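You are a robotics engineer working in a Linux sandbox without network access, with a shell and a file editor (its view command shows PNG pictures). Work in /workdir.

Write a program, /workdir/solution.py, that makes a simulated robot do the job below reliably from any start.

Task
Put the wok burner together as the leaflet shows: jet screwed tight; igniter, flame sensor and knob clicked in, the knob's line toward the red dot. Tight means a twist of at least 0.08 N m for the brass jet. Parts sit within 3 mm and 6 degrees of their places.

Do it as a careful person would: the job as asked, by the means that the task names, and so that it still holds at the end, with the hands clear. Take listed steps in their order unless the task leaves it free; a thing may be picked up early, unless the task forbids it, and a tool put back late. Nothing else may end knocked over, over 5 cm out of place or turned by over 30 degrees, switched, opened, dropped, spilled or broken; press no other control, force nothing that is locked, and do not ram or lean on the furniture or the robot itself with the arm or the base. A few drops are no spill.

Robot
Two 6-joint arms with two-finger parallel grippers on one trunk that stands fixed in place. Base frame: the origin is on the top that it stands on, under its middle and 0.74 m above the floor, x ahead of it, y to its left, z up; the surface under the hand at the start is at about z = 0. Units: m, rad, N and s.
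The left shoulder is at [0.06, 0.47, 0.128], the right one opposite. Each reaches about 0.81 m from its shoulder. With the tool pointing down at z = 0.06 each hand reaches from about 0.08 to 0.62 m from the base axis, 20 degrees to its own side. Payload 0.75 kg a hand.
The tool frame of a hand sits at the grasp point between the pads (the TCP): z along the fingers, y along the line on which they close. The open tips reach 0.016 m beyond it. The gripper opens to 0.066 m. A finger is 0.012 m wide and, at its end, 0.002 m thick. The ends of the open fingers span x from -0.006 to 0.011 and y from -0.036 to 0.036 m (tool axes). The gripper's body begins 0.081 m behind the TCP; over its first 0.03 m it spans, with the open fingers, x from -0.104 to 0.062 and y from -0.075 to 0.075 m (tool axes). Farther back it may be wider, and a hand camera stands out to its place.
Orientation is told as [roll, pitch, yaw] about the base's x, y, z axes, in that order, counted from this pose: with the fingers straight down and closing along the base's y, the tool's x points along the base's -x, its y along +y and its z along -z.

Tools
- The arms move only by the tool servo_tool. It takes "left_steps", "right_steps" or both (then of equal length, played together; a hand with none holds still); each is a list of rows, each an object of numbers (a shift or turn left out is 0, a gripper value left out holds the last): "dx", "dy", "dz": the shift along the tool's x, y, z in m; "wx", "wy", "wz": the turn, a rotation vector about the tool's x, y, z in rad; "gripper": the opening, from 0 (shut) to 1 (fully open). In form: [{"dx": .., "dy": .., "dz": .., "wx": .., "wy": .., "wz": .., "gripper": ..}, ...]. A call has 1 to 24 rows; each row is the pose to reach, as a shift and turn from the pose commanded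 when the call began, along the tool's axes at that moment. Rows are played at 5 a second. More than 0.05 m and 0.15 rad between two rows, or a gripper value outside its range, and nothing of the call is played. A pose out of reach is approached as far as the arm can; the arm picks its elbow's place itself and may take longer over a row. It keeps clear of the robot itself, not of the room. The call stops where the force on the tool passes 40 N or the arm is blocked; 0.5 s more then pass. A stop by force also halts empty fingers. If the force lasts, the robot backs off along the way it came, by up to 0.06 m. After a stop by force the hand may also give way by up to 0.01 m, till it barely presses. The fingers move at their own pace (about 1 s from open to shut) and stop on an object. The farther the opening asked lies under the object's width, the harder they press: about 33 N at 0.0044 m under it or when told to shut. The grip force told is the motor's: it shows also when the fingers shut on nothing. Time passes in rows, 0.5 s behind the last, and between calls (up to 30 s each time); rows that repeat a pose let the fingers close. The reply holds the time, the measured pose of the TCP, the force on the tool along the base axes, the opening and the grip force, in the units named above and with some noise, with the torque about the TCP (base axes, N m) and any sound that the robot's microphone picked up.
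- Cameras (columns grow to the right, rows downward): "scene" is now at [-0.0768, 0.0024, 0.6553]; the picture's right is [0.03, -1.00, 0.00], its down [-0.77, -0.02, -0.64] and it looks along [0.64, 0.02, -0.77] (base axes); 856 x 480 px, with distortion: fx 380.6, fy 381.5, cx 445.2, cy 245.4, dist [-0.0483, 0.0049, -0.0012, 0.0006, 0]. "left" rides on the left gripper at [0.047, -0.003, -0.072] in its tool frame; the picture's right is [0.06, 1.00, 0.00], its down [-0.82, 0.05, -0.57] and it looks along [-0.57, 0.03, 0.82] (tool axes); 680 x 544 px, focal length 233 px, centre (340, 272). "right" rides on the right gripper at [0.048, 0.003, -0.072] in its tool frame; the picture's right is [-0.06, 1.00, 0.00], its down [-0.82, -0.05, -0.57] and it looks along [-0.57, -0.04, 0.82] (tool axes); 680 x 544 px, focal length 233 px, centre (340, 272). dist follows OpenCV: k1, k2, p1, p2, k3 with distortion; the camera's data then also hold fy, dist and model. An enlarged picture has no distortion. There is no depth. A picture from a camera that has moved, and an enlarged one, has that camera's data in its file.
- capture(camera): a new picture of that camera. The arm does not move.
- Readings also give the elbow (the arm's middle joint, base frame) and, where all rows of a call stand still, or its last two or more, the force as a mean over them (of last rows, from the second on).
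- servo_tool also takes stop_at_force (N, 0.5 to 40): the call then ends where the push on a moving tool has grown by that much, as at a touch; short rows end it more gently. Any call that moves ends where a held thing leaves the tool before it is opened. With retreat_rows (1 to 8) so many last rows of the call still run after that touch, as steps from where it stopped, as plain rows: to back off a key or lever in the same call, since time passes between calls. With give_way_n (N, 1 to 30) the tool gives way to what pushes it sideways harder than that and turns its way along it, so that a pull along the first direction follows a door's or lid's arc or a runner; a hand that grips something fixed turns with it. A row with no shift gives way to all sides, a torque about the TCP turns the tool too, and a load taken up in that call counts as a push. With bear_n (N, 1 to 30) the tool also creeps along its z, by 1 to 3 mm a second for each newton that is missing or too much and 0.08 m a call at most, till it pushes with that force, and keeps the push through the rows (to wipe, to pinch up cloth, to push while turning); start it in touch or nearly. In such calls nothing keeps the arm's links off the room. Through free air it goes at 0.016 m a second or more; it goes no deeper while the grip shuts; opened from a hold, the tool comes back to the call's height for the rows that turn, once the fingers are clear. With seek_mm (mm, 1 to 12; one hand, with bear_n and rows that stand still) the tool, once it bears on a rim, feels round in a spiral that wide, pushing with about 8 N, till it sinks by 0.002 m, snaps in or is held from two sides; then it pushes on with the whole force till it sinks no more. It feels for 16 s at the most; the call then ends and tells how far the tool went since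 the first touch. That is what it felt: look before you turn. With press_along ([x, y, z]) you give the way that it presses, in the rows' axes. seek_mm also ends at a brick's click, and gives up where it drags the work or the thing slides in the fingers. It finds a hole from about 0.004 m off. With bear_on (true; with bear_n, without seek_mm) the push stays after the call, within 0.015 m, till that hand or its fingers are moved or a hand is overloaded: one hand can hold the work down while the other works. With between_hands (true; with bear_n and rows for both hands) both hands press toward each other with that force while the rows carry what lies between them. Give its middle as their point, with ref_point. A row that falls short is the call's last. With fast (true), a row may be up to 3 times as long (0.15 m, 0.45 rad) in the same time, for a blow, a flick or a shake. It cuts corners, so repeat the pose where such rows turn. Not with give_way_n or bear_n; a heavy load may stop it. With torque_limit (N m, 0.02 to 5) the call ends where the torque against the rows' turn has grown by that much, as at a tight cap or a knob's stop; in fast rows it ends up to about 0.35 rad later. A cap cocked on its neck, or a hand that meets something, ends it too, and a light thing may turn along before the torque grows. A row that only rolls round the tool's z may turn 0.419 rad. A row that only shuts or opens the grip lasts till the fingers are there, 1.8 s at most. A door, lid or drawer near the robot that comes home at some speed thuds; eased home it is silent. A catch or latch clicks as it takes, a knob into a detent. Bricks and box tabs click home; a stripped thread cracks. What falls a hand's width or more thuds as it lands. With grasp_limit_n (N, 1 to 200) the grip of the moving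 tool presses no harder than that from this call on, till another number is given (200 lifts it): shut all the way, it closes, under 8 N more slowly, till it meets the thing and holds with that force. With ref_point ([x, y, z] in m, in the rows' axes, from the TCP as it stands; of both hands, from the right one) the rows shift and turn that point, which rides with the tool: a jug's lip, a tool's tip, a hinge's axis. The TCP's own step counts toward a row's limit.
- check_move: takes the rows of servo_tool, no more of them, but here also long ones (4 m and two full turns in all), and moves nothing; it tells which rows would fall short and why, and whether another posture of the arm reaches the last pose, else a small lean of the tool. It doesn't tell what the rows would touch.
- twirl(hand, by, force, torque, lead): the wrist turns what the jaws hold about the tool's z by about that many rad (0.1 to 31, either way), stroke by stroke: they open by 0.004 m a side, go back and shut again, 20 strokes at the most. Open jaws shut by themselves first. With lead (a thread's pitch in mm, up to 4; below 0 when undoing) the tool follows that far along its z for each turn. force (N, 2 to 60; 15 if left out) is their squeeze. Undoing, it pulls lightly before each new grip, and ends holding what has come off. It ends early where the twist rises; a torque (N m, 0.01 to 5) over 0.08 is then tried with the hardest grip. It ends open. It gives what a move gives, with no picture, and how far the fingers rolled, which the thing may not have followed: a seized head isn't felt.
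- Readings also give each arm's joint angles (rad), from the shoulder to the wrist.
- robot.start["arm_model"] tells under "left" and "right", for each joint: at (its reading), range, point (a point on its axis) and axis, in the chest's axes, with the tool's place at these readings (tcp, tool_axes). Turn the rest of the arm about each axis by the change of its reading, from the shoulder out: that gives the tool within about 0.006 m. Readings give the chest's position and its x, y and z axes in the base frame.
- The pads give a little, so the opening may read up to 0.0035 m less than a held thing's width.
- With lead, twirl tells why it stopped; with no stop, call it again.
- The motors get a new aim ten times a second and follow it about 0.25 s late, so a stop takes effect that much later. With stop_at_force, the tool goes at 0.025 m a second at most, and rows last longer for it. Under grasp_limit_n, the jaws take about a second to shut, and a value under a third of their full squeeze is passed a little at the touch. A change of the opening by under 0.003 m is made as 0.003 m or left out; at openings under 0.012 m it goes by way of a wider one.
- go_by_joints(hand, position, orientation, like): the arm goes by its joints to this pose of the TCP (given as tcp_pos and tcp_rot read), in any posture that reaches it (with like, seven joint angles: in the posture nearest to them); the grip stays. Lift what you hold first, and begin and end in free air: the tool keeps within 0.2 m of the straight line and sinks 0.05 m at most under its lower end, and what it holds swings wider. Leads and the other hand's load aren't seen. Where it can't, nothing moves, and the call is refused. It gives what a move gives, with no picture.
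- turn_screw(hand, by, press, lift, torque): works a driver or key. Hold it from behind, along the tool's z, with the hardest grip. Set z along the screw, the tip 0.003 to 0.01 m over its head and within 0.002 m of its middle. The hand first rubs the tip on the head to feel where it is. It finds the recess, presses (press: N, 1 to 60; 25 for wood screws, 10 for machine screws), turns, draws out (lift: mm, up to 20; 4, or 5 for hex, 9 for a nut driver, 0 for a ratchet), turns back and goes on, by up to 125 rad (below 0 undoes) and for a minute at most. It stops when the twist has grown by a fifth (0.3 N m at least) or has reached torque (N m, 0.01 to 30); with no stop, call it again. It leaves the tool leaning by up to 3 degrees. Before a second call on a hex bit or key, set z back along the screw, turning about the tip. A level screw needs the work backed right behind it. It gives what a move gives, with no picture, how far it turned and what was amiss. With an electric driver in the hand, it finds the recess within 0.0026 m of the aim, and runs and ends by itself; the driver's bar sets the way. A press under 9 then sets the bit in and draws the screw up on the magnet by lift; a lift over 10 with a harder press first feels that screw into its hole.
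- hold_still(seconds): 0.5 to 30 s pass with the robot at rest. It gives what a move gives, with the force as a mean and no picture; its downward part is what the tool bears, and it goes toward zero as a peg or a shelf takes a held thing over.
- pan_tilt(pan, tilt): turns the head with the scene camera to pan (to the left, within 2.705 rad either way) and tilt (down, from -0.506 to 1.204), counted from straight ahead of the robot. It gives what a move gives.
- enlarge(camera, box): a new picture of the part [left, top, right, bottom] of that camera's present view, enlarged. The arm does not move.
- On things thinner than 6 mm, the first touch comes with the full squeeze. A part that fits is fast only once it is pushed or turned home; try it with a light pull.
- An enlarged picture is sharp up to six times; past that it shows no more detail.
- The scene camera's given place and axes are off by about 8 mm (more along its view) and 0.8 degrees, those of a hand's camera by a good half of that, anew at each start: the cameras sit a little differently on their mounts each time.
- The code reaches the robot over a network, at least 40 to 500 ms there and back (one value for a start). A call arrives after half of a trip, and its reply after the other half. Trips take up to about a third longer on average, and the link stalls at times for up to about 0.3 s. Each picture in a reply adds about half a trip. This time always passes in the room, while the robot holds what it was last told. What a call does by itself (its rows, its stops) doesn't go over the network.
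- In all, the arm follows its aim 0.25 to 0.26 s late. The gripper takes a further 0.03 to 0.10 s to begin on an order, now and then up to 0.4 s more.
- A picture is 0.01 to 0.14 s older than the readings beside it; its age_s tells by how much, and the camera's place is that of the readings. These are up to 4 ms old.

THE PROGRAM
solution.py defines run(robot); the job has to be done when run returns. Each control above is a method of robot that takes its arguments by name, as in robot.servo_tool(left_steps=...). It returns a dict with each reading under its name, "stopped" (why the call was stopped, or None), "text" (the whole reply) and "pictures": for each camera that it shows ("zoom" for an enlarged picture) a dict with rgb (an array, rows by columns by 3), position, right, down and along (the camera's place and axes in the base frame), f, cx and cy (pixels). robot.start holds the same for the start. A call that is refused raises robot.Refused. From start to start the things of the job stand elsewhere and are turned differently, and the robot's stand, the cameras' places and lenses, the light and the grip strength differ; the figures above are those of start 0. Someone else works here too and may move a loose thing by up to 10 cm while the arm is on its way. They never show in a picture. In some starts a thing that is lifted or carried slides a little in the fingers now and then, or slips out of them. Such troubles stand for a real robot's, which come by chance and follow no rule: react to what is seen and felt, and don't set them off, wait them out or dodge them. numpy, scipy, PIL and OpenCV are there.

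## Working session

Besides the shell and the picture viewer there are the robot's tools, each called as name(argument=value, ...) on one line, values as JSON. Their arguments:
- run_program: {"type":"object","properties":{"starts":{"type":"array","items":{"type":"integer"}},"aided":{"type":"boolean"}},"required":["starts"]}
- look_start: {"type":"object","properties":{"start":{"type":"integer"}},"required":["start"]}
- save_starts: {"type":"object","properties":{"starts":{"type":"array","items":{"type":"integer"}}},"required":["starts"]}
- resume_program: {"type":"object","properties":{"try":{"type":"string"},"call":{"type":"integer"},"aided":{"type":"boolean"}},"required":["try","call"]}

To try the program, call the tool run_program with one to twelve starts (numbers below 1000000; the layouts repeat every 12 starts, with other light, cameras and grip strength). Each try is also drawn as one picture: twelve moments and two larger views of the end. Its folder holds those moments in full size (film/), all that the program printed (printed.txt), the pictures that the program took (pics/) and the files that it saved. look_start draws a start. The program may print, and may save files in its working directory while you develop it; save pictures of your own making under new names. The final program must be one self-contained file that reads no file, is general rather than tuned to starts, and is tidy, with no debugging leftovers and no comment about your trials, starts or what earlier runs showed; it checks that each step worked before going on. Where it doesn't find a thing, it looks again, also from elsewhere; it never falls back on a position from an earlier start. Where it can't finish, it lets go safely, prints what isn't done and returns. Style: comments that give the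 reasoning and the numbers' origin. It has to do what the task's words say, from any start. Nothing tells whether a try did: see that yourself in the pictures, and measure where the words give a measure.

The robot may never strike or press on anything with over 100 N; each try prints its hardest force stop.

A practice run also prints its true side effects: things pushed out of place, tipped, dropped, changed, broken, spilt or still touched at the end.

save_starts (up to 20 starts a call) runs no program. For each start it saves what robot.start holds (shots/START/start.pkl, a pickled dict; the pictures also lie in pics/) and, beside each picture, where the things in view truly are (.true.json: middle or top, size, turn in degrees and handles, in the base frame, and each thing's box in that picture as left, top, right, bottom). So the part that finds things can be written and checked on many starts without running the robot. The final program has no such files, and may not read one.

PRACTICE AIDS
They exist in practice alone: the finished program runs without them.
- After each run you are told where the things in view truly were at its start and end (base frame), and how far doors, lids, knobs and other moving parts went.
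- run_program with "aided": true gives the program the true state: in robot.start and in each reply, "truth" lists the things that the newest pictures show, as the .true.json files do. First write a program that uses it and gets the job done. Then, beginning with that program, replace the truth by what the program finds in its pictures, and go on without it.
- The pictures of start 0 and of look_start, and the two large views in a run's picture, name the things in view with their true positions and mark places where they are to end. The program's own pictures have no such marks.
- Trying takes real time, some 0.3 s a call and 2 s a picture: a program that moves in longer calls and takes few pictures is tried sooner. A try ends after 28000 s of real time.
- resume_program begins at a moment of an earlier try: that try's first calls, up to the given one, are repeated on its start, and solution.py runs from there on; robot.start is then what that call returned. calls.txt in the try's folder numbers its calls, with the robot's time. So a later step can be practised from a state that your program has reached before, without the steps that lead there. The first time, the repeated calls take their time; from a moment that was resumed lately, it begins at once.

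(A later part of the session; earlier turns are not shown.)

View /tmp/a.png

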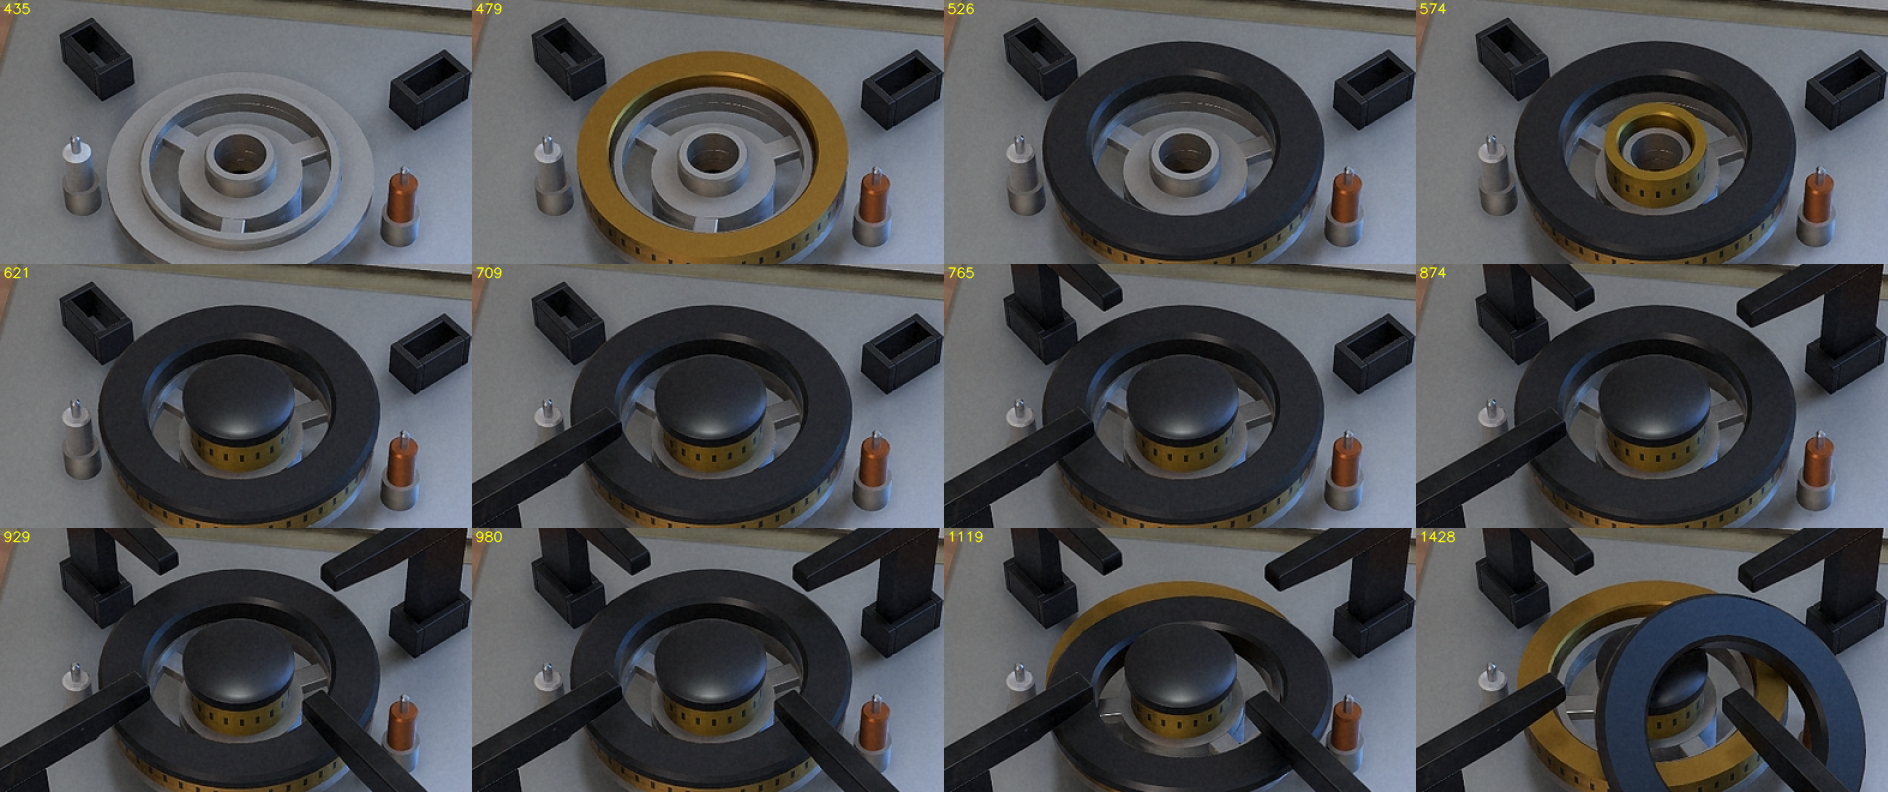

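```bash
cd /workdir && cat src/f_plan.py
```

```text
# ----------------------------------------------------------------------------- planning

# How much wider than a part the fingers may open, and the cost of making do with that.
ROOMS = {12 * MM: 0, 7 * MM: 0.5, 4 * MM: 1.3}
BACK = 45 * MM      # from this far back along its fingers the hand looks, comes and leaves
ABOVE = 15 * MM     # a part is lifted this far clear before it travels
HANDLING = 1.5      # what one more taking or setting down costs, against awkward postures

# G: the hand in the part's frame. gaps: the fingers' opening before and after a carry.
Grip = collections.namedtuple("Grip", "G width cost gaps", defaults=[None])
# One carry. pinch: the grip before the fingers shut.
Leg = collections.namedtuple("Leg", "arm grip pinch start goal")


@functools.lru_cache(None)
def grips(part):
    """All ways to hold a part, with the hand tipped about its closing line in steps. The shut
    hand has to fit, and the open fingers have to come in past the rest of the part."""
    found, body = [], part.at(np.eye(4))
    for rank, (middle, width, ways, bites) in enumerate(part.holds):
        ends = Body(finger_pair(FINGER_END, width + 12)).surface(3 * MM)
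        shanks = np.vstack([ends - back * Z for back in np.linspace(0, BACK, 7)])
        shanks = shanks[shanks[:, 2] < -8 * MM]
        for way, tilt, bite in itertools.product(ways, np.arange(-180, 180, 7.5), bites):
            R = tool_axes(way * DEG, tilt * DEG)
            G = pose((middle + bite * R[:, 2]) * MM, R)
            if body.distance(carry(G, hand_cloud(round(width))), MM).min() > -1.5 * MM and (
                    body.distance(carry(G, shanks), 3 * MM).min() > 2.5 * MM):
                found.append(Grip(G, width * MM, 0.5 * rank + 0.2 * (bites[0] - bite)))
    return found


def askew(grip, T, angle):
    """A grip on a part in pose T with the hand turned about the vertical. The fingers' breadth
    then adds to the width."""
    return grip._replace(G=pose(grip.G[:3, 3], turn(angle * T[2, :3]) @ grip.G[:3, :3]),
                         width=grip.width + 12 * MM * abs(angle))


def alike(part, T):
    """The poses in which the part looks the same as in T."""
    if not part.folds:
        if part.reversible and T[2, 2] < -0.5:
            T = part.about(carry(T, part.middle), T[:3, :3] @ DOWN)
        # Begin with a level closing line, which is the only good one for a lying part.
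        T = T @ pose(rotation=turn(Z * bearing(T[2, :3])))
    angles = np.linspace(0, 2 * np.pi, part.folds or 24, False)
    return np.array([T @ pose(rotation=turn(angle * Z)) for angle in angles])


class Planner:
    """Chooses hands, grips, stopovers and ways through the air."""

    def __init__(self, bench, arms, eye):
        self.bench, self.arms, self.eye = bench, arms, eye

    def awkwardness(self, arm, hands, width):
        """A quick cost of many hand poses: infinite out of reach or with a corner in a top."""
        cost = np.full(hands.shape[:-2], np.inf)
        likely = (hands[..., 2, 2] < -0.2) & (abs(hands[..., 2, 1]) < 0.6)
        H = hands[likely]
        if len(H):
            q = arm.joints_for(H)
            value = (arm.chain.discomfort(q) + np.arccos(-H[:, 2, 2].clip(-1)) ** 2
                     + np.nan_to_num(0.1 * abs(q[:, 3]) + 0.05 * abs(q[:, 5])))
            some = np.flatnonzero(np.isfinite(value))
            solids = finger_pair(FINGER_PAD, round(width / MM)) + PALM
            corners = np.vstack([solid.corners for solid in solids])
            points = corners @ H[some, :3, :3].transpose(0, 2, 1) + H[some, None, :3, 3]
            room = self.bench.tops.distance(points.reshape(-1, 3), MM)
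            value[some[(room.reshape(points.shape[:2]) < -0.3 * MM).any(1)]] = np.inf
            cost[likely] = value
        return cost

    def crowding(self, arm, part, T, grip):
        """The cost of how near the open hand comes to other things, at the part, backed off
        and lifted, and the best opening. The wish for room grows from the fingertips back,
        as the hand may be turned a few degrees from where it is thought to be."""
        H, best = T @ grip.G, (np.inf, None)
        poses = [H, H @ pose(-BACK * Z), shifted(H, (self.bench.rim(part, T) + ABOVE) * Z)]
        for room, cost in ROOMS.items():
            if cost >= best[0]:
                break
            gap = min(grip.width + room, OPEN)
            cloud, tight = hand_cloud(round(gap / MM)), []
            points = np.vstack([carry(hand, cloud) for hand in poses])
            for bodies, least in (([self.bench.tops], 1.5 * MM),
                                  (self.bench.obstacles(part), 4 * MM)):
                wish = np.tile(least + np.minimum(-0.12 * cloud[:, 2], 12 * MM), len(poses))
                tight.append(((distances(bodies, points, 18 * MM) + 0.6 * MM) / wish).min())
            if min(tight) > 0.15:
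                best = min(best, (cost + 5 * ((1 - np.array(tight)).clip(0) ** 2).sum(), gap))
        if best[1] is None or not arm.reaches(poses):
            return np.inf, None
        hidden = Body(fingers(grip.width) + PALM, H).cut(T[:3, 3], unit([self.eye - T[:3, 3]]))
        return best[0] + 0.7 * np.isfinite(hidden[0]), best[1]

    def stopovers(self, part):
        """Free places to set the part down for a new grip, each with its cost. Near the
        steel top's edge the hand can come in flat, which turning a part over needs."""
        bench = self.bench
        spots = [(x, side * y, z) for side in (1, -1) for x, y, z in (
            (-60, 25, 0), (-122, 45, 0), (-122, 98, 0), (-32, 100, 0), (32, 100, 0),
            (-110, 200, BOARD), (-20, 215, BOARD), (-245, 40, TABLE), (-245, 130, TABLE))]
        upright = [np.eye(3)] * (0 in part.rests)
        sides, found = lying(part, 31 * DEG) * (np.pi / 2 in part.rests), []
        if not (sides or part.reversible) and part.T[2, 2] < 0:
            # Upside down, it may be moved as it is, or be set on edge so that it tips upright.
            sides = leaning(np.array([180, 70, 55, 40]) * DEG, 31 * DEG)
        if isinstance(part, Support):
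            # It stands safely only in a slot or rack; once fallen it may be left as it fell.
            tents = [turn(way * DEG * Z) @ turn_onto(part.UPS[-1], Z) for way in range(0, 360, 30)]
            upright = []
            sides = sides if abs(part.T[2, 1]) > 0.7 else tents * int(part.T[2, 2] < 0.9)
            found = [(place, 0.7 * (place.body is bench.stands))
                     for place in bench.free(part, SLOTS, RACKS)]
        for spot, R in itertools.product(spots, upright + sides):
            rise = -((part.skin - part.middle) @ R[2]).min()
            body = bench.stands if spot[2] else bench.fittings
            local = part.about(np.array(spot) * MM + rise * Z, R)
            T = body.T @ local
            if distances(bench.obstacles(part), carry(T, part.skin)).min() > 8 * MM and (
                    bench.relief(part, carry(T, part.middle)) < 2 * MM):
                # A part with a mark can be left in several turns; a lying one may roll.
                turns = np.linspace(0, 2 * np.pi / part.folds, 6, False) if (
                    part.folds and R[2, 2] > 0.5) else [0]
                found += [(Place(body, local @ pose(rotation=turn(a * Z))), 0.3 * (1 - R[2, 2]))
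                          for a in turns]
        return found

    def leg(self, part, seat, shunned):
        """The first carry on the cheapest way to the seat. Places and grips make a graph; its
        edges get their slow cost, the crowding, only once a cheapest way runs over them."""
        choices = grips(part)
        G, own = np.array([g.G for g in choices]), np.array([g.cost for g in choices])

        def table(placings, extra, skew=0.0):
            hands = placings[:, None] @ G
            hands[..., :3, :3] = turn(skew * Z) @ hands[..., :3, :3]
            return extra + HANDLING + np.hstack(
                [self.awkwardness(arm, hands, choices[0].width) + own / 2 for arm in self.arms])

        def grip_at(node, k, way):
            skew = 0 if node else skews[k // len(starts)]
            return askew(choices[way % len(G)], places[node][k], skew)

        def cheapest():
            best = np.inf, None
            for tried in itertools.count():
                least = np.array([t.min(0) for t in tables])
                nodes, ways = np.nonzero(np.isfinite(least))
                graph = sparse.csr_matrix((least[nodes, ways], (nodes, len(tables) + ways)),
                                          (sum(least.shape),) * 2)
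                hope, onward = sparse.csgraph.dijkstra(graph, False, 1, True)
                if best[0] <= hope[0] + 0.004 * tried:     # ever less choosy as the search drags on
                    return best
                node, steps = 0, []
                while node != 1:
                    way, after = onward[node] - len(tables), onward[onward[node]]
                    steps += [(end, tables[end][:, way].argmin(), way) for end in (node, after)]
                    node = after
                for node, k, way in set(steps) - set(gaps):
                    arm, grip = self.arms[way // len(G)], grip_at(node, k, way)
                    cost, gaps[node, k, way] = self.crowding(arm, part, places[node][k], grip)
                    tables[node][k, way] += cost
                total = sum(tables[node][k, way] for node, k, way in steps)
                if total < best[0]:
                    best = total, steps

        # Where room is short, a lying pin is taken askew and turns in the shutting fingers.
        skews = np.array([0, 20, -20] if part.is_pin and part.T[2, 2] < 0.5 else [0]) * DEG
        starts = alike(part, part.T)
        places = [np.vstack([starts] * len(skews)), alike(part, shifted(seat.T, part.fall * Z))]
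        tables = [np.vstack([table(starts, 2.0 * bool(skew), skew) for skew in skews]),
                  table(places[1], 0.0)]
        bodies, gaps = [None, seat.body], {}
        # Each grip that has failed makes its neighbours (within about 25 degrees) much dearer.
        hands = (places[0][:, None] @ G)[..., :3, :3]
        failures = sum((np.tile((hands * H[:3, :3]).sum((2, 3)) > 2.8, 2) for H in shunned), 0)
        tables[0] += 2.5 ** failures - 1
        total, steps = cheapest()
        if total > tables[0].min() + tables[1].min() + 2 * HANDLING:
            for stopover, extra in self.stopovers(part):
                places.append(alike(part, stopover.T))
                bodies.append(stopover.body)
                tables.append(table(places[-1], extra))
            total, steps = cheapest()
        if steps is None:
            raise Trouble(f"no hand can bring the {part.name} to its place")
        (_, first, way), (node, second, _) = steps[:2]
        goal = Place(bodies[node], inverse(bodies[node].T) @ places[node][second])
        grip = choices[way % len(G)]._replace(gaps=[gaps[step] for step in steps[:2]])
        return Leg(self.arms[way // len(G)], grip, grip_at(*steps[0]), places[0][first], goal)

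    def lookout(self, points, part):
        """An arm and a pose of its hand from which its camera sees most of these points,
        with a wide berth to all that is known."""
        best, middle = (np.inf, None, None), points.mean(0)
        bodies = [self.bench.tops, *self.bench.obstacles()]
        cloud = hand_cloud(round(OPEN / MM))[::3]
        for arm, yaw, lean, back in itertools.product(
                self.arms, range(-135, 180, 45), (0, 20, 40), (0.07, 0.1, 0.14)):
            H = pose(middle, tool_axes(yaw * DEG, lean * DEG)) @ pose(-back * Z)
            cost = self.awkwardness(arm, H[None], OPEN)[0] + 10 * back + length(
                middle - arm.chain.shoulder)
            if cost < best[0] and distances(bodies, carry(H, cloud)).min() > 20 * MM:
                rays = unit((H @ arm.eye)[:3, 3] - points)
                hidden = np.isfinite(first_cut(self.bench.solids(part), points + MM * Z, rays))
                cost += 8 * hidden.mean()
                best = (cost, arm, H) if cost < best[0] else best
        if best[1] is None:
            raise Trouble(f"no hand can look at {middle.round(3)}")
        return best[1:]

    def route(self, arm, T, gap, least=-0.5):
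        """Joint angles on a free way to pose T, no higher than need be, in case the load
        should slip out. least: the share of the wished room that may be lacking, below zero."""
        cloud = hand_cloud(round(gap / MM))[::2]
        if arm.part:
            cloud = np.vstack([cloud, carry(inverse(arm.grip.G), sample(arm.part.skin, 150))])
        bodies = [self.bench.tops, *self.bench.obstacles(arm.part)]
        berth = ABOVE if arm.part else 2 * ABOVE

        def ease(corners, arriving=True):
            path = [corners[0], *arm.swing(corners, 0.4)]
            points = np.vstack([carry(arm.pose_at(q), cloud) for q in path])
            room = distances(bodies, points, berth).reshape(len(path), -1).min(1)
            way = 0.05 * np.cumsum([0] + [length(b - a) for a, b in zip(path, path[1:])])
            # Near its ends the way can have no more room than they have.
            wish = np.minimum(room[0] + way, room[-1] + way[-1] - way if arriving else berth)
            wish = wish.clip(None, berth)
            return min(((room - wish + 2 * MM) / wish.clip(4 * MM)).min(), 0)

        def raised(H, aside, height):
            return arm.solve(shifted(H, aside + max(height - H[2, 3], 0) * Z), 0.7)

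        def way_up(H, aside, height):
            return [raised(H, aside, H[2, 3]), raised(H, aside, height)]

        def best(options, merit):
            """The first option that lacks nothing, or else the one that lacks least."""
            found = -np.inf, options[0]
            for option in options:
                with contextlib.suppress(Trouble):
                    found = max(found, (merit(option), option), key=lambda entry: entry[0])
                if found[0] == 0:
                    break
            return found

        def corners(rise, pull):
            out, back = (way_up(H, aside, low + rise) for (H, _), aside in zip(ends, asides))
            middle = arm.pose_at((out[1] + back[1]) / 2)
            inward = heading(bearing(arm.chain.shoulder - middle[:3, 3]))
            return [arm.q, *out, raised(middle, pull * inward, low + rise), *back[::-1], ends[1][1]]

        ends = [(arm.pose, arm.q), (T, arm.solve(T))]
        low = min(arm.pose[2, 3], T[2, 3])
        # From under something that overhangs, the hand first moves aside.
        steps = [0 * Z] + [r * MM * heading(k * 45 * DEG) for r in (20, 40, 65) for k in range(8)]
        asides = [best(steps, lambda aside: ease([q, *way_up(H, aside, H[2, 3] + 0.08)], False))[1]
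                  for H, q in ends]
        shapes = sorted(itertools.product(np.arange(0, 0.2, 0.02), (0, 0.05, 0.1, 0.17)), key=sum)
        lack, shape = best(shapes, lambda shape: ease(corners(*shape)))
        if lack < least:
            raise Trouble(f"the {arm.name} hand has no free way to {T[:3, 3].round(3)}")
        return arm.swing(corners(*shape))
```

```bash
cd /workdir && cat src/e_find.py
```

```text
# ----------------------------------------------------------------------------- finding parts

# Brightness, red over green and green over blue (logarithms): the middle and the spread of
# each paint, wide enough for daylight, lamplight and shade.
COLOURS = {"brass": ((4.55, 0.22, 0.6), (0.45, 0.2, 0.2)),
           "copper": ((4.85, 0.42, 0.4), (0.45, 0.17, 0.25)),
           "white": ((5.35, 0, 0), (0.28, 0.12, 0.12)),
           "grey": ((4.75, 0.08, 0.08), (0.35, 0.12, 0.12)),
           "black": ((4.2, -0.05, -0.08), (0.5, 0.13, 0.16)),
           "green": ((4.95, -0.37, -0.05), (0.45, 0.2, 0.17)),
           "red": ((4.7, 1, -0.05), (0.5, 0.3, 0.3))}
# Red, green and blue of the surfaces at these heights, the steel top and the board, as the
# average camera shows them.
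SURFACES = {0: (140, 138, 141), BOARD: (130, 98, 82)}
# Shares of a part's edges that show: wood grain and clutter give under 0.4, the wrong part
# up to 0.6.
CLEAR, SURE, FAINT = 0.62, 0.55, 0.3
PAINT = 0.3                 # what the right colour counts beside them
UPRIGHT = 0.03              # decides between upright and upside down where both fit alike


def tones(logs):
    return logs @ np.array([[1 / 3, 1, 0], [1 / 3, -1, 1], [1 / 3, 0, -1]], np.float32)


def on_plate(x, y, margin=0.0):
    """Whether a spot is on one of the dark plates under the arms."""
    return (x < 0.165 + margin) & (abs(abs(y) - 0.46) < 0.105 + margin)


def likeness(values, middle, width):
    return np.exp(-0.5 * (((values - middle) / width) ** 2).sum(-1))


def paint_match(views, part, blockers):
    """How much of the part's visible surface has the part's colour."""
    found, within = [0.0], part.middle + 0.9 * (sample(part.coat, 300) - part.middle)
    for view in views:
        rays = unit(carry(part.T, within) - view.eye)
        depth = part.cut(view.eye, rays)
        free = depth < first_cut(blockers, view.eye, rays)
        points = view.eye + rays[free] * depth[free, None]
        u, v = view.project(points[view.shows(points)])[0].round().astype(int).T
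        found += list(likeness(tones(view.level(0)[v, u]), *COLOURS[part.colour]))
    return float(np.mean(found))


def credible(support, paint):
    """Clear edges are enough, since glossy paint mirrors its surroundings; faint ones
    need the right colour too."""
    return support + min(paint, SURE - FAINT) > SURE + 0.05


class Chart:
    """Views from one place, laid flat as a map of the table, for the search by colour."""

    CELL = 2 * MM

    def __init__(self, views, tops):
        self.views, self.eye = views, views[0].eye
        x, y = np.mgrid[0.02:0.74:self.CELL, -0.7:0.74:self.CELL]
        self.points = np.dstack([x, y, tops.T[2, 3] + (BOARD + 8) * MM + 0 * x]).astype(np.float32)
        self.tones, sharp = np.zeros_like(self.points), np.zeros(x.shape, np.float32)
        for view in views:
            u, v = view.project(self.points)[0].astype(np.float32).transpose(2, 0, 1)
            shown = view.shows(self.points)
            flat = cv2.remap(view.level(1), u / 2, v / 2, cv2.INTER_LINEAR)
            self.tones[shown] = tones(flat[shown])
            detail = view.level(0) - cv2.GaussianBlur(view.level(0), (0, 0), 2)
            detail = cv2.GaussianBlur(np.linalg.norm(detail, axis=2), (0, 0), 3)
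            sharp[shown] = cv2.remap(detail, u, v, cv2.INTER_LINEAR)[shown]
        seen = sharp > 0
        rays = unit(self.points - self.eye).reshape(-1, 3)
        heights = self.eye[2] + rays[:, 2] * tops.cut(self.eye, rays) - tops.T[2, 3]
        heights = (heights.reshape(x.shape) / MM).round()
        # A spot is odd where it is sharper than a shadow and differs from the surface that
        # belongs there: the steel, the base's sides, the board, the table, or the dark plates
        # under the arms. Each comes with the number of cells by which its border is in doubt.
        plates = on_plate(x, y)
        surfaces = [(heights == 0, 5), ((heights < 0) & (heights > BOARD), 5),
                    (heights == BOARD, 5), ((heights == TABLE) & ~plates, 13),
                    (plates & (y > 0), 13), (plates & (y < 0), 13)]
        self.odd = (heights >= TABLE) * sharp ** 2 / (sharp ** 2 + 0.03 ** 2)
        for area, doubt in surfaces:
            if (area & seen).any():
                near = ndimage.maximum_filter(area, doubt)
                self.odd[near] *= 1 - self.plainness(area & seen)[near]

    def plainness(self, area):
        """How like its surface each spot is. Shade is followed by a mean over some 30 mm
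        that leaves out what stands out."""
        ground = np.median(self.tones[area], axis=0)
        for _ in range(3):
            weights = area * (likeness(self.tones, ground, (0.2, 0.04, 0.07)) + 1e-3)
            sums = np.dstack([self.tones * weights[..., None], weights]).astype(np.float32)
            sums = cv2.blur(cv2.blur(sums, (31, 31)), (31, 31))
            ground = sums[..., :3] / (sums[..., 3:] + 1e-9)
        return likeness(self.tones, ground, (0.25, 0.05, 0.08))

    def spots(self, part, blockers, count):
        """Rays to the likeliest patches with the part's colour and size."""
        patches = self.odd * likeness(self.tones, *COLOURS[part.colour])
        known = patches > 0.05
        rays = unit(self.points[known] - self.eye)
        known[known] = np.isfinite(first_cut(blockers, self.eye, rays))
        patches[ndimage.binary_dilation(known)] = 0
        radii = np.linalg.norm(part.skin[:, :2] - part.middle[:2], axis=1)
        inner, outer = radii.min() - 4 * MM, max(radii.max(), 8 * MM)
        beyond = 8 * MM + (part.radius if isinstance(part, Support) else outer)
        half = int(beyond / self.CELL) + 5
        x, y = self.CELL * np.mgrid[-half:half + 1, -half:half + 1]
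        radii, sectors = np.hypot(x, y), (np.arctan2(y, x) % np.pi * 6 / np.pi).astype(int)
        on, *around = (cv2.filter2D(patches, -1, area / area.sum()) for area in (
            (radii >= inner) & (radii <= outer),
            *((radii > beyond) & (sectors == k) for k in range(6))))
        # A stripe, such as the board's edge, goes on to both sides; a part does not.
        merit = cv2.GaussianBlur(on - 0.9 * np.max(around, axis=0), (0, 0), 1.5)
        peaks = np.nonzero((merit == ndimage.maximum_filter(merit, 9)) & (merit > 0.02))
        best = np.argsort(-merit[peaks])[:count]
        return list(zip(merit[peaks][best], unit(self.points[peaks][best] - self.eye)))


def leaning(tilts, step):
    """Rotations that tip a part by each tilt in all directions, about a step apart."""
    return [turn(way * Z) @ turn(tilt * Y) for tilt in tilts
            for way in np.linspace(0, 2 * np.pi, int(2 * np.pi * np.sin(tilt) / step) + 1, False)]


def lying(part, step):
    """Rotations that lay a part on its side, which for a pan support is either of its faces."""
    spins = (90, -90) if isinstance(part, Support) else [0]
    return [R @ turn(spin * DEG * Z) for R in leaning([np.pi / 2], step) for spin in spins]


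def attitudes(part, relief):
    """How a part may lie: at rest, or leaning on something that high, a rack at the least."""
    step = min(4 * MM / part.radius, 15 * DEG)
    leans = np.arange(0, min(max(relief, 17 * MM) / part.radius, 46 * DEG), step)
    tilts = np.unique((part.rests[:, None] + np.r_[leans, -leans]).clip(0, np.pi))
    return leaning(tilts, step)


def spin_marks(views, part, T, blockers):
    """Turns a part about its axis to where its spokes or its line show clearly better."""
    def merit(angle):
        marks = part.marks.at(T @ pose(rotation=turn(angle * Z)))
        traces = [Trace(view, [marks], [part.outline.at(T), *blockers], T[:3, 3]) for view in views]
        chance = 0.2 if angle else 0.1
        return sum(len(trace.points) * (trace.scores(np.zeros((1, 6)), MM)[0] - chance)
                   for trace in traces if len(trace.points))
    return T @ pose(rotation=turn(Z * max(np.arange(0, 360 / part.folds, 4) * DEG, key=merit)))


class SunkPin(Body):
    """A pin that lies on the table within an arm's plate. The plate does not bear it, but
    hides it up to some level over its axis. Its thin ends may stick out at the plate's side."""

    def __init__(self, pin, level):
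        super().__init__(pin.solids, spacing=pin.spacing)
        self.level = level

    def edges(self, eye):
        foot, axis = self.T[:3, 3], self.T[:3, 2]
        across = unit(np.cross(Z, axis))
        up = np.cross(axis, across)
        points, tangents, outward = super().edges(eye)
        free = (points - foot) @ up > self.level
        keep = free | (np.linalg.norm(np.cross(points - foot, axis), axis=1) < 4 * MM)
        found = [(points[keep], tangents[keep], (outward * free[:, None])[keep])]
        r, z = self.solids[0].a.T[..., None]
        half = np.sqrt((r ** 2 - self.level ** 2).clip(0))
        for side in (across, -across):
            rim = foot + self.level * up + z * axis + half * side
            found += [straight_edge(rim[k], rim[k + 1], side, self.spacing)
                      for k in np.flatnonzero(half[:-1] + half[1:])]
        return [np.vstack(column) for column in zip(*found)]


class Sighting:
    """A part fitted to some views, starting from pose T that is off by about shift and tilt.
    steady: its slope is known, so it turns about the vertical alone."""

    def __init__(self, views, part, T, blockers, shift, tilt, steady=False):
        def unsure(spin):
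            S = spread(shift, tilt, spin, T[:3, :3])
            S[3:5] *= 0.01 if steady else 1
            return S

        grain = float(np.clip(max(shift, tilt * part.radius) / 2, 0.7 * MM, 2 * MM))
        models = [part.outline if part.marks else part]
        if part.is_pin and abs(T[2, 2]) < 0.3 and on_plate(*carry(T, part.middle)[:2], 25 * MM):
            # The plates stand 1 to 11 mm high; each level takes 0.7 mm more off the pin's width.
            models += [SunkPin(part, level * MM) for level in (1.9, 2.8, 3.5, 4, 4.4, 4.7)]
        spin = tilt if part.folds and not part.marks else 1e-4
        fit = max((Fit(views, [model.at(T)], blockers, carry(T, part.middle), unsure(spin), grain)
                   for model in models), key=lambda fit: fit.support)
        if part.marks:
            T = spin_marks(views, part, fit.M @ T, blockers)
            fit = Fit(views, [part.at(T)], blockers, carry(T, part.middle), unsure(5 * DEG), MM,
                      search=False)
        self.T = fit.M @ T
        self.paint = paint_match(views, part.at(self.T), blockers)
        # Few edges agree by chance more easily than many.
        self.support = fit.support * min(fit.count / 40, 1)
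        self.merit = fit.support * fit.count / (fit.count + 6) + UPRIGHT * self.T[2, 2]
        self.rank, self.traces = self.merit + PAINT * self.paint, fit.traces

    def against(self, rival):
        """The rank in a contest with another pose in the same view. A part that is upside down
        has the same outline, so the edges that only one pose has count extra, if they are many.
        By chance 0.15 of them would be found."""
        for mine, other in zip(self.traces, rival.traces):
            own = mine.weights * (cdist(mine.pixels, other.pixels).min(1) > 2 * MM * mine.scale)
            if own.sum() > 50:
                return self.rank + 1.5 * (np.average(mine.found, weights=own) - 0.15)
        return self.rank


def guesses(view, part, centre, relief, blockers):
    """Rough poses of the part near a point, one for each attitude, the likeliest first."""
    reach = np.clip(part.radius, 15 * MM, 22 * MM)     # a half hidden patch lies off the middle
    steps = np.arange(-reach, reach, 1.2 * MM)
    across = turn_onto(Z, unit(centre - view.eye))[:, :2]
    shifts = np.array(list(itertools.product(steps, steps))) @ across.T
    shifts = shifts[np.linalg.norm(shifts, axis=1) < reach]
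    moves = view.project(centre + shifts)[0] - view.project(centre)[0]
    near = centre + (part.skin - part.middle) * 1.2
    hiding = [body for body in blockers if isinstance(body, Part)
              and np.isfinite(body.cut(near, unit(view.eye - near))).any()]
    paint, tried = likeness(tones(view.level(1)), *COLOURS[part.colour]).astype(np.float32), []
    for R in attitudes(part, relief):
        T = part.about(centre, R)
        trace = Trace(view, [part.outline.at(T)], hiding, centre)
        if len(trace.points):
            pixels = np.float32(view.project(carry(T, sample(part.coat, 20)))[0][:, None] + moves)
            scores = (trace.scores(np.c_[shifts, 0 * shifts], 1.5 * MM, 80) + UPRIGHT * R[2, 2]
                      + PAINT * cv2.remap(paint, pixels / 2, None, cv2.INTER_NEAREST).mean(0)
                      - 0.2 * (shifts ** 2).sum(1) / reach ** 2)
            lean = abs(part.rests - angle_between(R[:, 2], Z)).min()
            tried.append((scores.max() - 0.15 * lean, shifted(T, shifts[scores.argmax()])))
    return [T for _, T in sorted(tried, key=lambda entry: -entry[0])]


class Silhouette:
    """Rates thousands of poses of a pan support in one view at once, by the dark area
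    within its outline and the edges along it. A pose is a rotation and the place of its weight."""

    def __init__(self, view, part, centre, things):
        self.view, weight = view, part.skin.mean(0)
        corners = np.insert(part.OUTLINE, 1, 0, axis=1) * MM - weight
        rim = np.vstack([np.linspace(a, b, round(length(b - a) / (6 * MM)), False)
                         for a, b in zip(corners, np.roll(corners, -1, 0))])
        self.steps = np.roll(rim, -1, 0) - rim
        self.rim, self.walls = rim + self.steps / 2, np.cross(Y, self.steps) * 10 * MM
        grid = np.mgrid[-59:12:7, 0:1, 4:78:7].reshape(3, -1).T * MM
        self.face = grid[part.at(np.eye(4)).distance(grid, MM) < 0] - weight
        self.level = int(np.log2(view.f / length(centre - view.eye) * 1.5 * MM).clip(0, 3))
        # Red tells black from wood and steel even where it mirrors the sky.
        red = view.level(self.level + 1)[..., 0]
        self.dark = np.tanh((np.percentile(red, 65) - 0.4 - red) / 0.15)
        v, u = np.nonzero(self.dark > -0.5)
        rays = view.rays(np.c_[u, v] * 2 ** (self.level + 1))
        self.fresh = np.ones_like(red)      # zero where a known thing explains the dark
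        self.fresh[v, u] = np.isinf(first_cut(things, view.eye + 35 * MM * rays, rays))
        self.fresh = ndimage.minimum_filter(self.fresh, 3)
        self.dark *= self.fresh

    def merit(self, R, spots, coarse):
        def look(maps, points, *layer):
            pixels = self.view.project(points @ R.swapaxes(1, 2) + spots[:, None])[0]
            shrunk = round(self.view.size[0] / maps.shape[-1])
            u, v = (pixels / shrunk + 0.5).astype(int).transpose(2, 0, 1)
            return maps[(*layer, v.clip(0, maps.shape[-2] - 1), u.clip(0, maps.shape[-1] - 1))]

        sight = (unit(self.view.eye - spots)[:, None] @ R)[:, 0]
        facing, near = sight @ self.walls.T, 5 * MM * np.sign(sight[:, None] * Y)
        area = (look(self.dark, self.rim) * facing.clip(0)).sum(1)
        area += look(self.dark, self.face + near).sum(1) * abs(sight[:, 1]) * (7 * MM) ** 2
        # Where a wall shows, the outline runs along the far face.
        outline = self.rim - near * np.sign(facing)[..., None]
        du, dv, _ = (self.steps @ R.swapaxes(1, 2) @ self.view.T[:3, :3]).transpose(2, 0, 1)
        direction = np.round(np.arctan2(-du, dv) / np.pi * DIRECTIONS).astype(int) % DIRECTIONS
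        edges = look(self.view.response(self.level + coarse), outline, direction)
        # Both as shares: of twice a face's area, and of the way round it.
        lengths = look(self.fresh, outline) * np.hypot(du, dv)
        return area / 0.005 + ((edges - FAINT) * lengths).sum(1) / 0.3


def tumbles(views, part, centre, blockers):
    """Like guesses, for a pan support. Leaning on its neighbours it may have any attitude,
    so random poses climb side by side, ever fewer and in ever smaller steps."""
    def hover(R, spots):
        """By how much it is sunk into the tops, or higher above them than a rack or slot."""
        above = spots * [1, 1, 0] + 0.3 * Z
        room = spots[:, 2] + (R[:, 2] @ corners.T).min(1) - 0.3 + tops.cut(above, 0 * above - Z)
        return abs(room - room.clip(0, 18 * MM)).clip(0, 0.1)

    def merit(R, spots, coarse):
        return np.mean([one.merit(R, spots, coarse) for one in shown], 0) - hover(R, spots) / 0.1

    (tops, *things), random, weight = blockers, np.random.default_rng(0), part.skin.mean(0)
    corners = np.vstack([solid.corners for solid in part.solids]) - weight
    shown = [Silhouette(view, part, centre, things) for view in views]
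    R = Rotation.from_quat(random.normal(size=(50000, 4))).as_matrix()
    R[:6000] = [turn(way * DEG * Z) @ turn_onto(up, Z)
                for up in part.UPS for way in range(0, 360, 9)] * 25
    spots = (centre + random.normal(0, 14 * MM, (len(R), 3))
             + random.uniform(-0.05, 0.1, (len(R), 1)) * unit(views[-1].eye - centre))
    best = np.argsort(hover(R, spots))[:15000]
    best = best[np.argsort(-merit(R[best], spots[best], True))]
    for stage, count in enumerate((900, 600, 400, 250, 160, 100, 70, 50, 40, 40)):
        moves = random.normal(size=(count, 16, 6)) * 0.8 ** stage
        moves[:, 0] = 0
        moves, parents = moves.reshape(-1, 6), best[:count].repeat(16)
        R = Rotation.from_rotvec(moves[:, 3:] * 10 * DEG).as_matrix() @ R[parents]
        spots = spots[parents] + moves[:, :3] * 4 * MM
        merits = merit(R, spots, stage < 5).reshape(count, 16)
        best = (16 * np.arange(count) + merits.argmax(1))[np.argsort(-merits.max(1))]
    return [(merits.flat[k], pose(spots[k], R[k]) @ pose(-weight)) for k in best]


class Place(collections.namedtuple("Place", "body local")):
    """A pose that goes along with a body."""

    @property
    def T(self):
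        return self.body.T @ self.local


class Bench:
    """What is known of the burner, of the furniture around it and of the parts."""

    def __init__(self, burner, feet):
        self.parts = kit()
        self.fittings, self.tops = Body(FITTINGS, burner), Body([BASE, *TOPS], burner)
        self.stands, self.bounds = Body(STANDS, burner), Body(BOUNDS, burner)
        self.feet, self.mast = feet, Body([MAST], pose())

    @property
    def burner(self):
        return self.fittings.T

    def move_burner(self, T):
        """The burner stands loose on the board, and takes along what is on it."""
        M = levelled(T, self.burner[2, 3]) @ inverse(self.burner)
        riders = [part for part in self.things()[2:] if self.on_burner(part.centre)]
        for body in [self.fittings, *riders]:
            body.T = M @ body.T
        base = Block(carry(inverse(self.tops.T) @ self.burner, BASE.corners) / MM)
        self.tops = Body([base, *TOPS], self.tops.T)

    def on_burner(self, point):
        return BASE.distance(carry(inverse(self.burner), [point]) * [1, 1, 0] - MM * Z)[0] < 0

    def things(self, but=None):
        """All that stands on the tops."""
        return [self.fittings, self.stands] + [
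            part for part in self.parts if part is not but and part.T is not None]

    def solids(self, but=None):
        return [self.tops, *self.things(but)]

    def obstacles(self, but=None):
        return [*self.things(but), self.bounds, *self.feet, self.mast]

    def free(self, part, seats, racks=()):
        """Those of some seats on the burner and racks on the board that no other part is in."""
        taken = [other.T[:3, 3] for other in self.things(part)[2:] if other.name == part.name]
        places = [Place(self.stands, T) for T in racks] + [Place(self.fittings, T) for T in seats]
        return [place for place in places
                if all(length(place.T[:3, 3] - foot) > 20 * MM for foot in taken)]

    def grounded(self, part, T, eye):
        """Slides a part along the line of sight till it rests on something, as one picture
        tells its direction far better than its distance. None if it could not lie so."""
        bearers = [self.tops, self.fittings, self.stands] + [
            other for other in self.things(part)[2:] if self.holder(other, other.T)]
        skin = carry(T, sample(part.skin, 300))
        shifts = np.arange(-24, 24, 0.8)[:, None] * MM * unit(carry(T, part.middle) - eye)
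        room = distances(bearers, (skin + shifts[:, None]).reshape(-1, 3), 4 * MM)
        room = room.reshape(len(shifts), -1)
        # It rests where it touches something on all sides of its weight.
        outward = (skin - skin.mean(0)) @ np.array([heading(k * 30 * DEG) for k in range(12)]).T
        rests = [k for k, gaps in enumerate(room) if abs(gaps.min()) < 1.5 * MM
                 and outward[gaps < 3 * MM].max(0).min() > -4 * MM]
        return shifted(T, shifts[min(rests, key=lambda k: abs(room[k].min()))]) if rests else None

    def heights(self, points, but=None):
        """How high whatever stands under these points reaches."""
        above = np.atleast_2d(points) * [1, 1, 0] + 0.3 * Z
        return 0.3 - first_cut(self.solids(but), above, 0 * above - Z)

    def drop(self, part, T):
        """How far a part in that pose can sink before it lies on something."""
        skin = carry(T, part.skin)
        return float(np.clip((skin[:, 2] - self.heights(skin, part)).min(), 0, 0.2))

    def holder(self, part, T):
        """The seat or rack in which a part in that pose stands, if any."""
        return next((place for place in self.free(part, part.seats, RACKS)
                     if length((place.T - T)[:2, 3]) < 12 * MM and abs(T[2, 2]) > 0.8), None)

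    def rim(self, part, T):
        """How far a part in that pose has to rise to be free."""
        return part.depth if self.holder(part, T) else 0.0

    def caged(self, part, seat):
        """Whether the part is close to a seat over which a pan support's arm reaches."""
        skin = carry(seat.T, part.skin)
        return length((part.T - seat.T)[:2, 3]) < 20 * MM and any(
            isinstance(other, Support) and np.isfinite(other.cut(skin, 0 * skin + Z)).any()
            for other in self.things(part))

    def place_of(self, part):
        """Where the part is. A holder tells that better than a picture does."""
        holder = self.holder(part, part.T)
        ground = self.fittings if self.on_burner(part.centre) else self.stands
        T = matched(part, holder.T, part.T) if holder else part.T
        return Place(ground, inverse(ground.T) @ T)

    def relief(self, part, centre):
        """How uneven the ground is around a part at that spot."""
        around = [centre + share * part.radius * heading(k * 22.5 * DEG)
                  for k in range(16) for share in (0.5, 1.1)]
        return np.ptp(self.heights(around, part).clip(-1))

    def settled(self, part, T, eye):
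        """Like grounded; and with nothing to lean on, the part lies at rest."""
        centre, tilt = carry(T, part.middle), angle_between(T[:3, 2], Z)
        if isinstance(part, Support):
            up = max(part.UPS @ T[:3, :3].T, key=lambda up: up[2])
            weight = carry(T, part.skin.mean(0))
            T = motion(np.r_[0, 0, 0, turn_vector(turn_onto(up, Z))], weight) @ T
        elif self.relief(part, centre) < 2 * MM:
            rest = min(part.rests, key=lambda rest: abs(rest - tilt))
            axis = np.sin(rest) * heading(bearing(T[:3, 2])) + np.cos(rest) * Z
            T = part.about(centre, turn_onto(T[:3, 2], axis) @ T[:3, :3])
        return self.grounded(part, T, eye)

    def recognise(self, view, part, centre, blockers):
        """The best sighting of the part near a point, in a pose in which it could lie."""
        if isinstance(part, Support):
            return self.recognise_support([view], part, centre, blockers)
        sightings, axes = [], []
        for T in guesses(view, part, centre, self.relief(part, centre), blockers)[:30]:
            T = self.settled(part, T, view.eye) if len(sightings) < 4 else None
            if T is not None and all(angle_between(T[:3, 2], axis) > 2 * MM / part.radius
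                                     for axis in axes):
                seen = Sighting([view], part, T, blockers, 2 * MM, 3 * MM / part.radius)
                axes += [T[:3, 2], seen.T[:3, 2]]
                seen.T = self.settled(part, seen.T, view.eye)
                if seen.T is not None:
                    sightings.append(seen)
        return max(sightings, key=lambda seen: seen.rank, default=None)

    def recognise_support(self, views, part, centre, blockers):
        """Mirrored in depth, a support has nearly the same outline. A second view tells the
        two apart, and so does whether it could lie there."""
        found, tried, eye = [], [], views[0].eye
        for merit, rough in tumbles(views, part, centre, blockers):
            for T in (self.settled(part, rough, eye), rough):
                # The sums are 1 + 2 cos of the angle between two poses: 18 and 6 degrees.
                if T is not None and len(found) < 10 and (T * rough)[:3, :3].sum() > 2.9 and all(
                        (T * other)[:3, :3].sum() < 2.99 for other in tried):
                    seen = Sighting(views, part, T, blockers, 2.5 * MM, 4 * DEG)
                    resting = self.grounded(part, seen.T, eye)
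                    seen.T = seen.T if resting is None or views[1:] else resting
                    found.append((seen.support + merit / 2 + 0.1 * (resting is not None)
                                  - 0.2 * self.clashes(part, seen.T), seen))
                    tried += [T, seen.T]
        return max(found, key=lambda entry: entry[0])[1]

    def clashes(self, part, T):
        return distances(self.things(part), carry(T, part.skin), MM).min() < -3 * MM

    def search(self, chart, part, hiders, closer, count):
        """Sightings of the part at up to count patches of its colour, the likeliest first.
        closer gives an enlarged view of some points."""
        blockers, found = self.solids(part) + hiders, []
        spots = chart.spots(part, [*self.things(part), self.bounds, *self.feet, *hiders], count)
        for patch, ray in spots:
            ground = self.tops.cut(chart.eye, ray[None])[0]
            if np.isinf(ground) or (patch < 0.6 * spots[0][0] and any(
                    credible(seen.support, seen.paint) for _, seen in found)):
                continue
            low, *raised = (chart.eye + ray * (ground + z * MM / ray[2]) for z in (9, 28, 47))
            view = closer(around(low, part.radius + 25 * MM))
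            seen = self.recognise(view, part, low, blockers)
            # Propped on the base's edge or on the burner, its middle is higher and nearer.
            for centre in raised * (not isinstance(part, Support)):
                if not (seen and seen.merit > CLEAR) and (
                        self.relief(part, centre) > (centre - low)[2] - 6 * MM):
                    both = filter(None, [seen, self.recognise(view, part, centre, blockers)])
                    seen = max(both, key=lambda sighting: sighting.rank, default=None)
            if seen and seen.merit + PAINT * patch > FAINT and not self.clashes(part, seen.T) and (
                    seen.paint > 0.1 or seen.merit > CLEAR and isinstance(part, Support)):
                found.append((seen.rank + 2 * PAINT * patch, seen))
        return [seen for _, seen in sorted(found, key=lambda entry: -entry[0])]
```

```bash
cd /workdir && sed -n '1,113p;185,290p' src/g_see.py
```

```text
# ----------------------------------------------------------------------------- looking

def matched(part, T, model):
    """Of the poses in which the part looks the same as in T, the one nearest to the model."""
    if part.folds:
        return max(alike(part, T), key=lambda other: (other * model)[:3, :3].sum())
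    axis = -T[:3, 2] if part.reversible and T[:3, 2] @ model[:3, 2] < 0 else T[:3, 2]
    return part.about(carry(T, part.middle), turn_onto(model[:3, 2], axis) @ model[:3, :3])


def misfit(part, T, goal):
    """How far a part's middle is from where it would be at the goal, and by what angle."""
    twist = twist_of(matched(part, T, goal) @ inverse(goal), carry(goal, part.middle))
    return length(twist[:3]), length(twist[3:])


class Eyes:
    """All that is done with the three cameras."""

    def __init__(self, robot, arms):
        self.robot, self.arms, self.lens = robot, arms, Lens(robot, "scene")
        self.head, self.bench = None, None
        self.refuted = collections.defaultdict(list)    # where a close look found no such part

    def head_view(self, points):
        return View(self.lens.shoot(self.head, points), self.head)

    def limbs(self):
        return [limb for arm in self.arms for limb in arm.limbs()]

    def overview(self):
        """Six enlarged pictures that cover the arms' reach. The burner as first seen in them,
        set level, defines the frame, and so tells the head's pose in it."""
        if self.bench is None:
            self.robot.pan_tilt(pan=0.0, tilt=0.95)
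            self.head = camera_pose(self.lens.shoot(None))
        views = [self.head_view(list(itertools.product(xs, ys, (0, 0.04))))
                 for xs in ((0.08, 0.34), (0.3, 0.68))
                 for ys in ((-0.6, -0.16), (-0.2, 0.24), (0.2, 0.64))]
        if self.bench is None:
            seen = self.find_burner(views)
            self.bench = Bench(levelled(seen, seen[2, 3]), [arm.foot for arm in self.arms])
            self.head = self.bench.burner @ inverse(seen) @ self.head
            self.balance(self.lens, self.head_view(around(seen[:3, 3], 0.2)))
            return self.overview()
        if not self.track_burner(views):
            self.bench.move_burner(self.find_burner(views))
            self.track_burner(views)
        return views

    def balance(self, lens, view):
        """Finds a camera's colour cast in a view of the burner and the board."""
        u, v = np.mgrid[:view.size[0]:8, :view.size[1]:8].reshape(2, -1)
        rays, tops, gains = view.rays(np.c_[u, v]), self.bench.tops, np.ones(3)
        heights = view.eye[2] + rays[:, 2] * tops.cut(view.eye, rays) - tops.T[2, 3]
        free = np.isinf(first_cut(self.limbs(), view.eye + 35 * MM * rays, rays))
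        for height, colour in SURFACES.items():
            shown = view.rgb[v, u][free & (abs(heights - height * MM) < MM)]
            if len(shown) > 50:
                gains *= np.sqrt(colour / np.median(shown, axis=0).clip(1))
        lens.gains = gains / gains.mean()

    def find_burner(self, views):
        """Fits the burner's fittings around each round red patch, in any turn."""
        dots = []
        for view in views:
            red = likeness(tones(view.level(0)), *COLOURS["red"])
            blobs = cv2.GaussianBlur(red, (0, 0), 3) - 2 * cv2.GaussianBlur(red, (0, 0), 12)
            v, u = np.nonzero((blobs == ndimage.maximum_filter(blobs, 25)) & (blobs > 0.02))
            for merit, ray in zip(blobs[v, u], view.rays(np.c_[u, v])):
                # The robot stands on the table, so the steel top is about that much above zero.
                dots.append((merit, view.eye + ray * (-TABLE * MM - view.eye[2]) / ray[2]))
        dots = [dot for _, dot in sorted(dots, key=lambda entry: -entry[0])[:4]]
        for yaw, dot in itertools.product(sorted(range(-180, 180, 12), key=abs), dots):
            T = pose(dot, turn(yaw * DEG * Z)) @ place(-DOT_X, 0, 0)
            sight = turn_onto(Z, unit(dot - views[0].eye))
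            unsure = spread((3 * MM, 3 * MM, 15 * MM), 0, axes=sight)
            near = [view for view in views if view.shows(around(T[:3, 3], 0.07)).any()]
            fit = Fit(near, [Body(FITTINGS, T)], [], dot, unsure + spread(0, DEG, 5 * DEG), 3 * MM)
            T = fit.M @ T
            fit = Fit(near, [Body(FITTINGS, T)], [], dot, spread(12 * MM, DEG), MM, search=False)
            if fit.support > SURE:
                return fit.M @ T
        raise Trouble("the burner is not to be seen")

    def survey(self, parts, views, closer, patches=6):
        """Checks that these parts lie where they did, and seeks those that don't. Clear
        sightings are settled first, big parts before small ones, so that a faint one cannot
        take another part's place. Without a clear one, the last known place is the best guess."""
        bench, hiders = self.bench, self.limbs()
        before = {part: part.T for part in sorted(parts, key=lambda part: -part.radius)
                  if part.T is None or not self.lies_at(views, part, part.T, hiders)}
        for part in before:
            part.T = None
        for part in before:
            if isinstance(part, Support):
                part.T = next((place.T for place in bench.free(part, SLOTS, RACKS[::-1])
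                               if self.lies_at(views, part, place.T, hiders, unseen=False)), None)
            part.sure = part.T is not None and before[part] is None
        chart = Chart(views, bench.tops) if before else None
        for least in (CLEAR, 0):
            for part in before:
                if part.T is None:
                    seen = next((seen for seen in bench.search(chart, part, hiders, closer, patches)
                                 if seen.merit > CLEAR or not self.is_refuted(part, seen.T)), None)
                    if seen and seen.merit > least:
                        part.T = seen.T
                        part.sure = seen.merit > CLEAR and not isinstance(part, Support)
            for part, T in before.items():
                part.T = T if part.T is None else part.T

        arm.seen_at(inverse(fit.M) @ here, fit.cover)
        for view in views:
            view.T = arm.pose @ arm.eye
        return True

    def untangle(self, arm, part):
        """Finds a pan support's attitude anew, in views from several sides."""
        views = self.views_of(arm, part, 35 * MM)
        blockers = self.bench.solids(part) + self.limbs()
        seen = Sighting(views, part, part.T, blockers, 3 * MM, 3 * DEG)
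        weight = carry(part.T, part.skin.mean(0))
        other = self.bench.recognise_support(views, part, weight, blockers)
        part.T = other.T if other.support > seen.support + 0.03 else seen.T

    def inspect(self, arm, part, shift):
        """A close look at a lying part, which is thought to be within about shift of part.T."""
        bench = self.bench
        if isinstance(part, Support) and not part.sure:
            self.untangle(arm, part)
        view = arm.view(around(part.centre, part.radius + 3 * shift + 4 * MM))
        blockers = bench.solids(part) + [arm.fingers()]
        tilt = max(shift / part.radius, 2 * DEG)
        seen = Sighting([view], part, part.T, blockers, shift, tilt)
        # From straight above a slope hardly shows, so a new one has to fit clearly better.
        steady = Sighting([view], part, part.T, blockers, shift, tilt, steady=True)
        seen = seen if seen.rank > steady.rank + 0.03 else steady
        if not part.reversible:
            T = part.about(part.centre, part.T[:3, :3] @ DOWN)
            flipped = Sighting([view], part, T, blockers, shift, tilt)
            seen = flipped if flipped.against(seen) > seen.against(flipped) + 0.02 else seen
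        if isinstance(part, Support):
            if part.sure and seen.support < 0.7:    # its straight edges fit wrong poses that well
                part.sure = False
                return self.inspect(arm, part, shift)
        elif seen.support < SURE:
            other = bench.recognise(view, part, part.centre, blockers)
            seen = other if other and other.against(seen) > seen.against(other) + 0.03 else seen
        if not credible(seen.support, seen.paint):
            self.refute(part)
            raise Trouble(f"the {part.name} is not where it was seen")
        # Where it seems to hover or be sunk, either the arm is lower or higher than thought,
        # or the distance is off, which rests on a size known to about 0.1 mm.
        held = inverse(arm.pose) @ matched(part, seen.T, part.T)
        T = None if bench.holder(part, seen.T) else bench.grounded(part, seen.T, view.eye)
        if T is not None and abs(T[2, 3] - seen.T[2, 3]) < 12 * MM:
            vague = 0.1 * MM * length(part.centre - view.eye) / part.skin[:, 0].max() + 0.3 * MM
            arm.seen_at(shifted(arm.pose, (T - seen.T)[2, 3] * Z),
                        np.diag([1, 1, vague / 3, 1, 1, 1]) ** 2)
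            T = bench.grounded(part, arm.pose @ held, (arm.pose @ arm.eye)[:3, 3])
        part.T, part.sure = arm.pose @ held, True
        if T is not None and length((T - part.T)[:3, 3]) < 6 * MM:
            part.T = T

    def aligned(self, view, point, doubt, others):
        """Corrects one view's pose by the landmarks in it; tells if it could."""
        fit = self.fit_landmarks([view], point, doubt, others)
        view.T = inverse(fit.M) @ view.T
        return fit.support > 0.45 and fit.count > 100

    def side_views(self, point, others):
        """The burner around a point, from the parked hands, which look at it from the sides."""
        views = [arm.view(around(0.7 * point + 0.3 * self.bench.burner[:3, 3], 0.1))
                 for arm in self.arms if arm.parked]
        return [view for view in views
                if self.aligned(view, point, spread(6 * MM, 0.7 * DEG), others)]

    def views_of(self, arm, part, margin=15 * MM):
        """Views of a part at the hand from all three cameras, brought into agreement by the
        landmarks. Beside the burner there may be none; then the hand's own view has to do."""
        wide, close = arm.view(), arm.view(around(part.centre, part.radius + margin))
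        head = self.head_view(around(part.centre, part.radius + margin + 10 * MM))
        others = [] if self.bench.on_burner(part.centre) else [self.bench.stands]
        if others:
            if not (self.find_hand(arm, [wide, close], others)
                    and self.aligned(head, part.centre, spread(1.5 * MM, 0.1 * DEG), others)):
                return [close]
        elif not any([self.track_burner([head]), self.find_hand(arm, [wide, close])]):
            self.overview()
            self.review()
            raise Trouble("the burner is not as it was seen")
        return [close, head, *self.side_views(part.centre, others)]

    def measure(self, arm, part, shift, tilt):
        """Finds a held or placed part; each view gives the distance that the others lack."""
        held = arm.part is part
        if held:
            part.T = arm.pose @ inverse(arm.grip.G)
        views = self.views_of(arm, part)
        if held:
            part.T = arm.pose @ inverse(arm.grip.G)
        blockers = self.bench.solids(part) + self.limbs()
        seen = Sighting(views, part, part.T, blockers, shift, tilt)
        if seen.support < SURE:
            wider = Sighting(views, part, part.T, blockers, 3 * shift, 3 * tilt)
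            seen = wider if wider.support > seen.support + 0.05 else seen
        part.sure = seen.support > FAINT
        if not part.sure:
            raise Trouble(f"the {part.name} is not to be seen at the {arm.name} hand")
        part.T = seen.T
        if held:
            arm.grip = arm.grip._replace(G=inverse(part.T) @ arm.pose)
```

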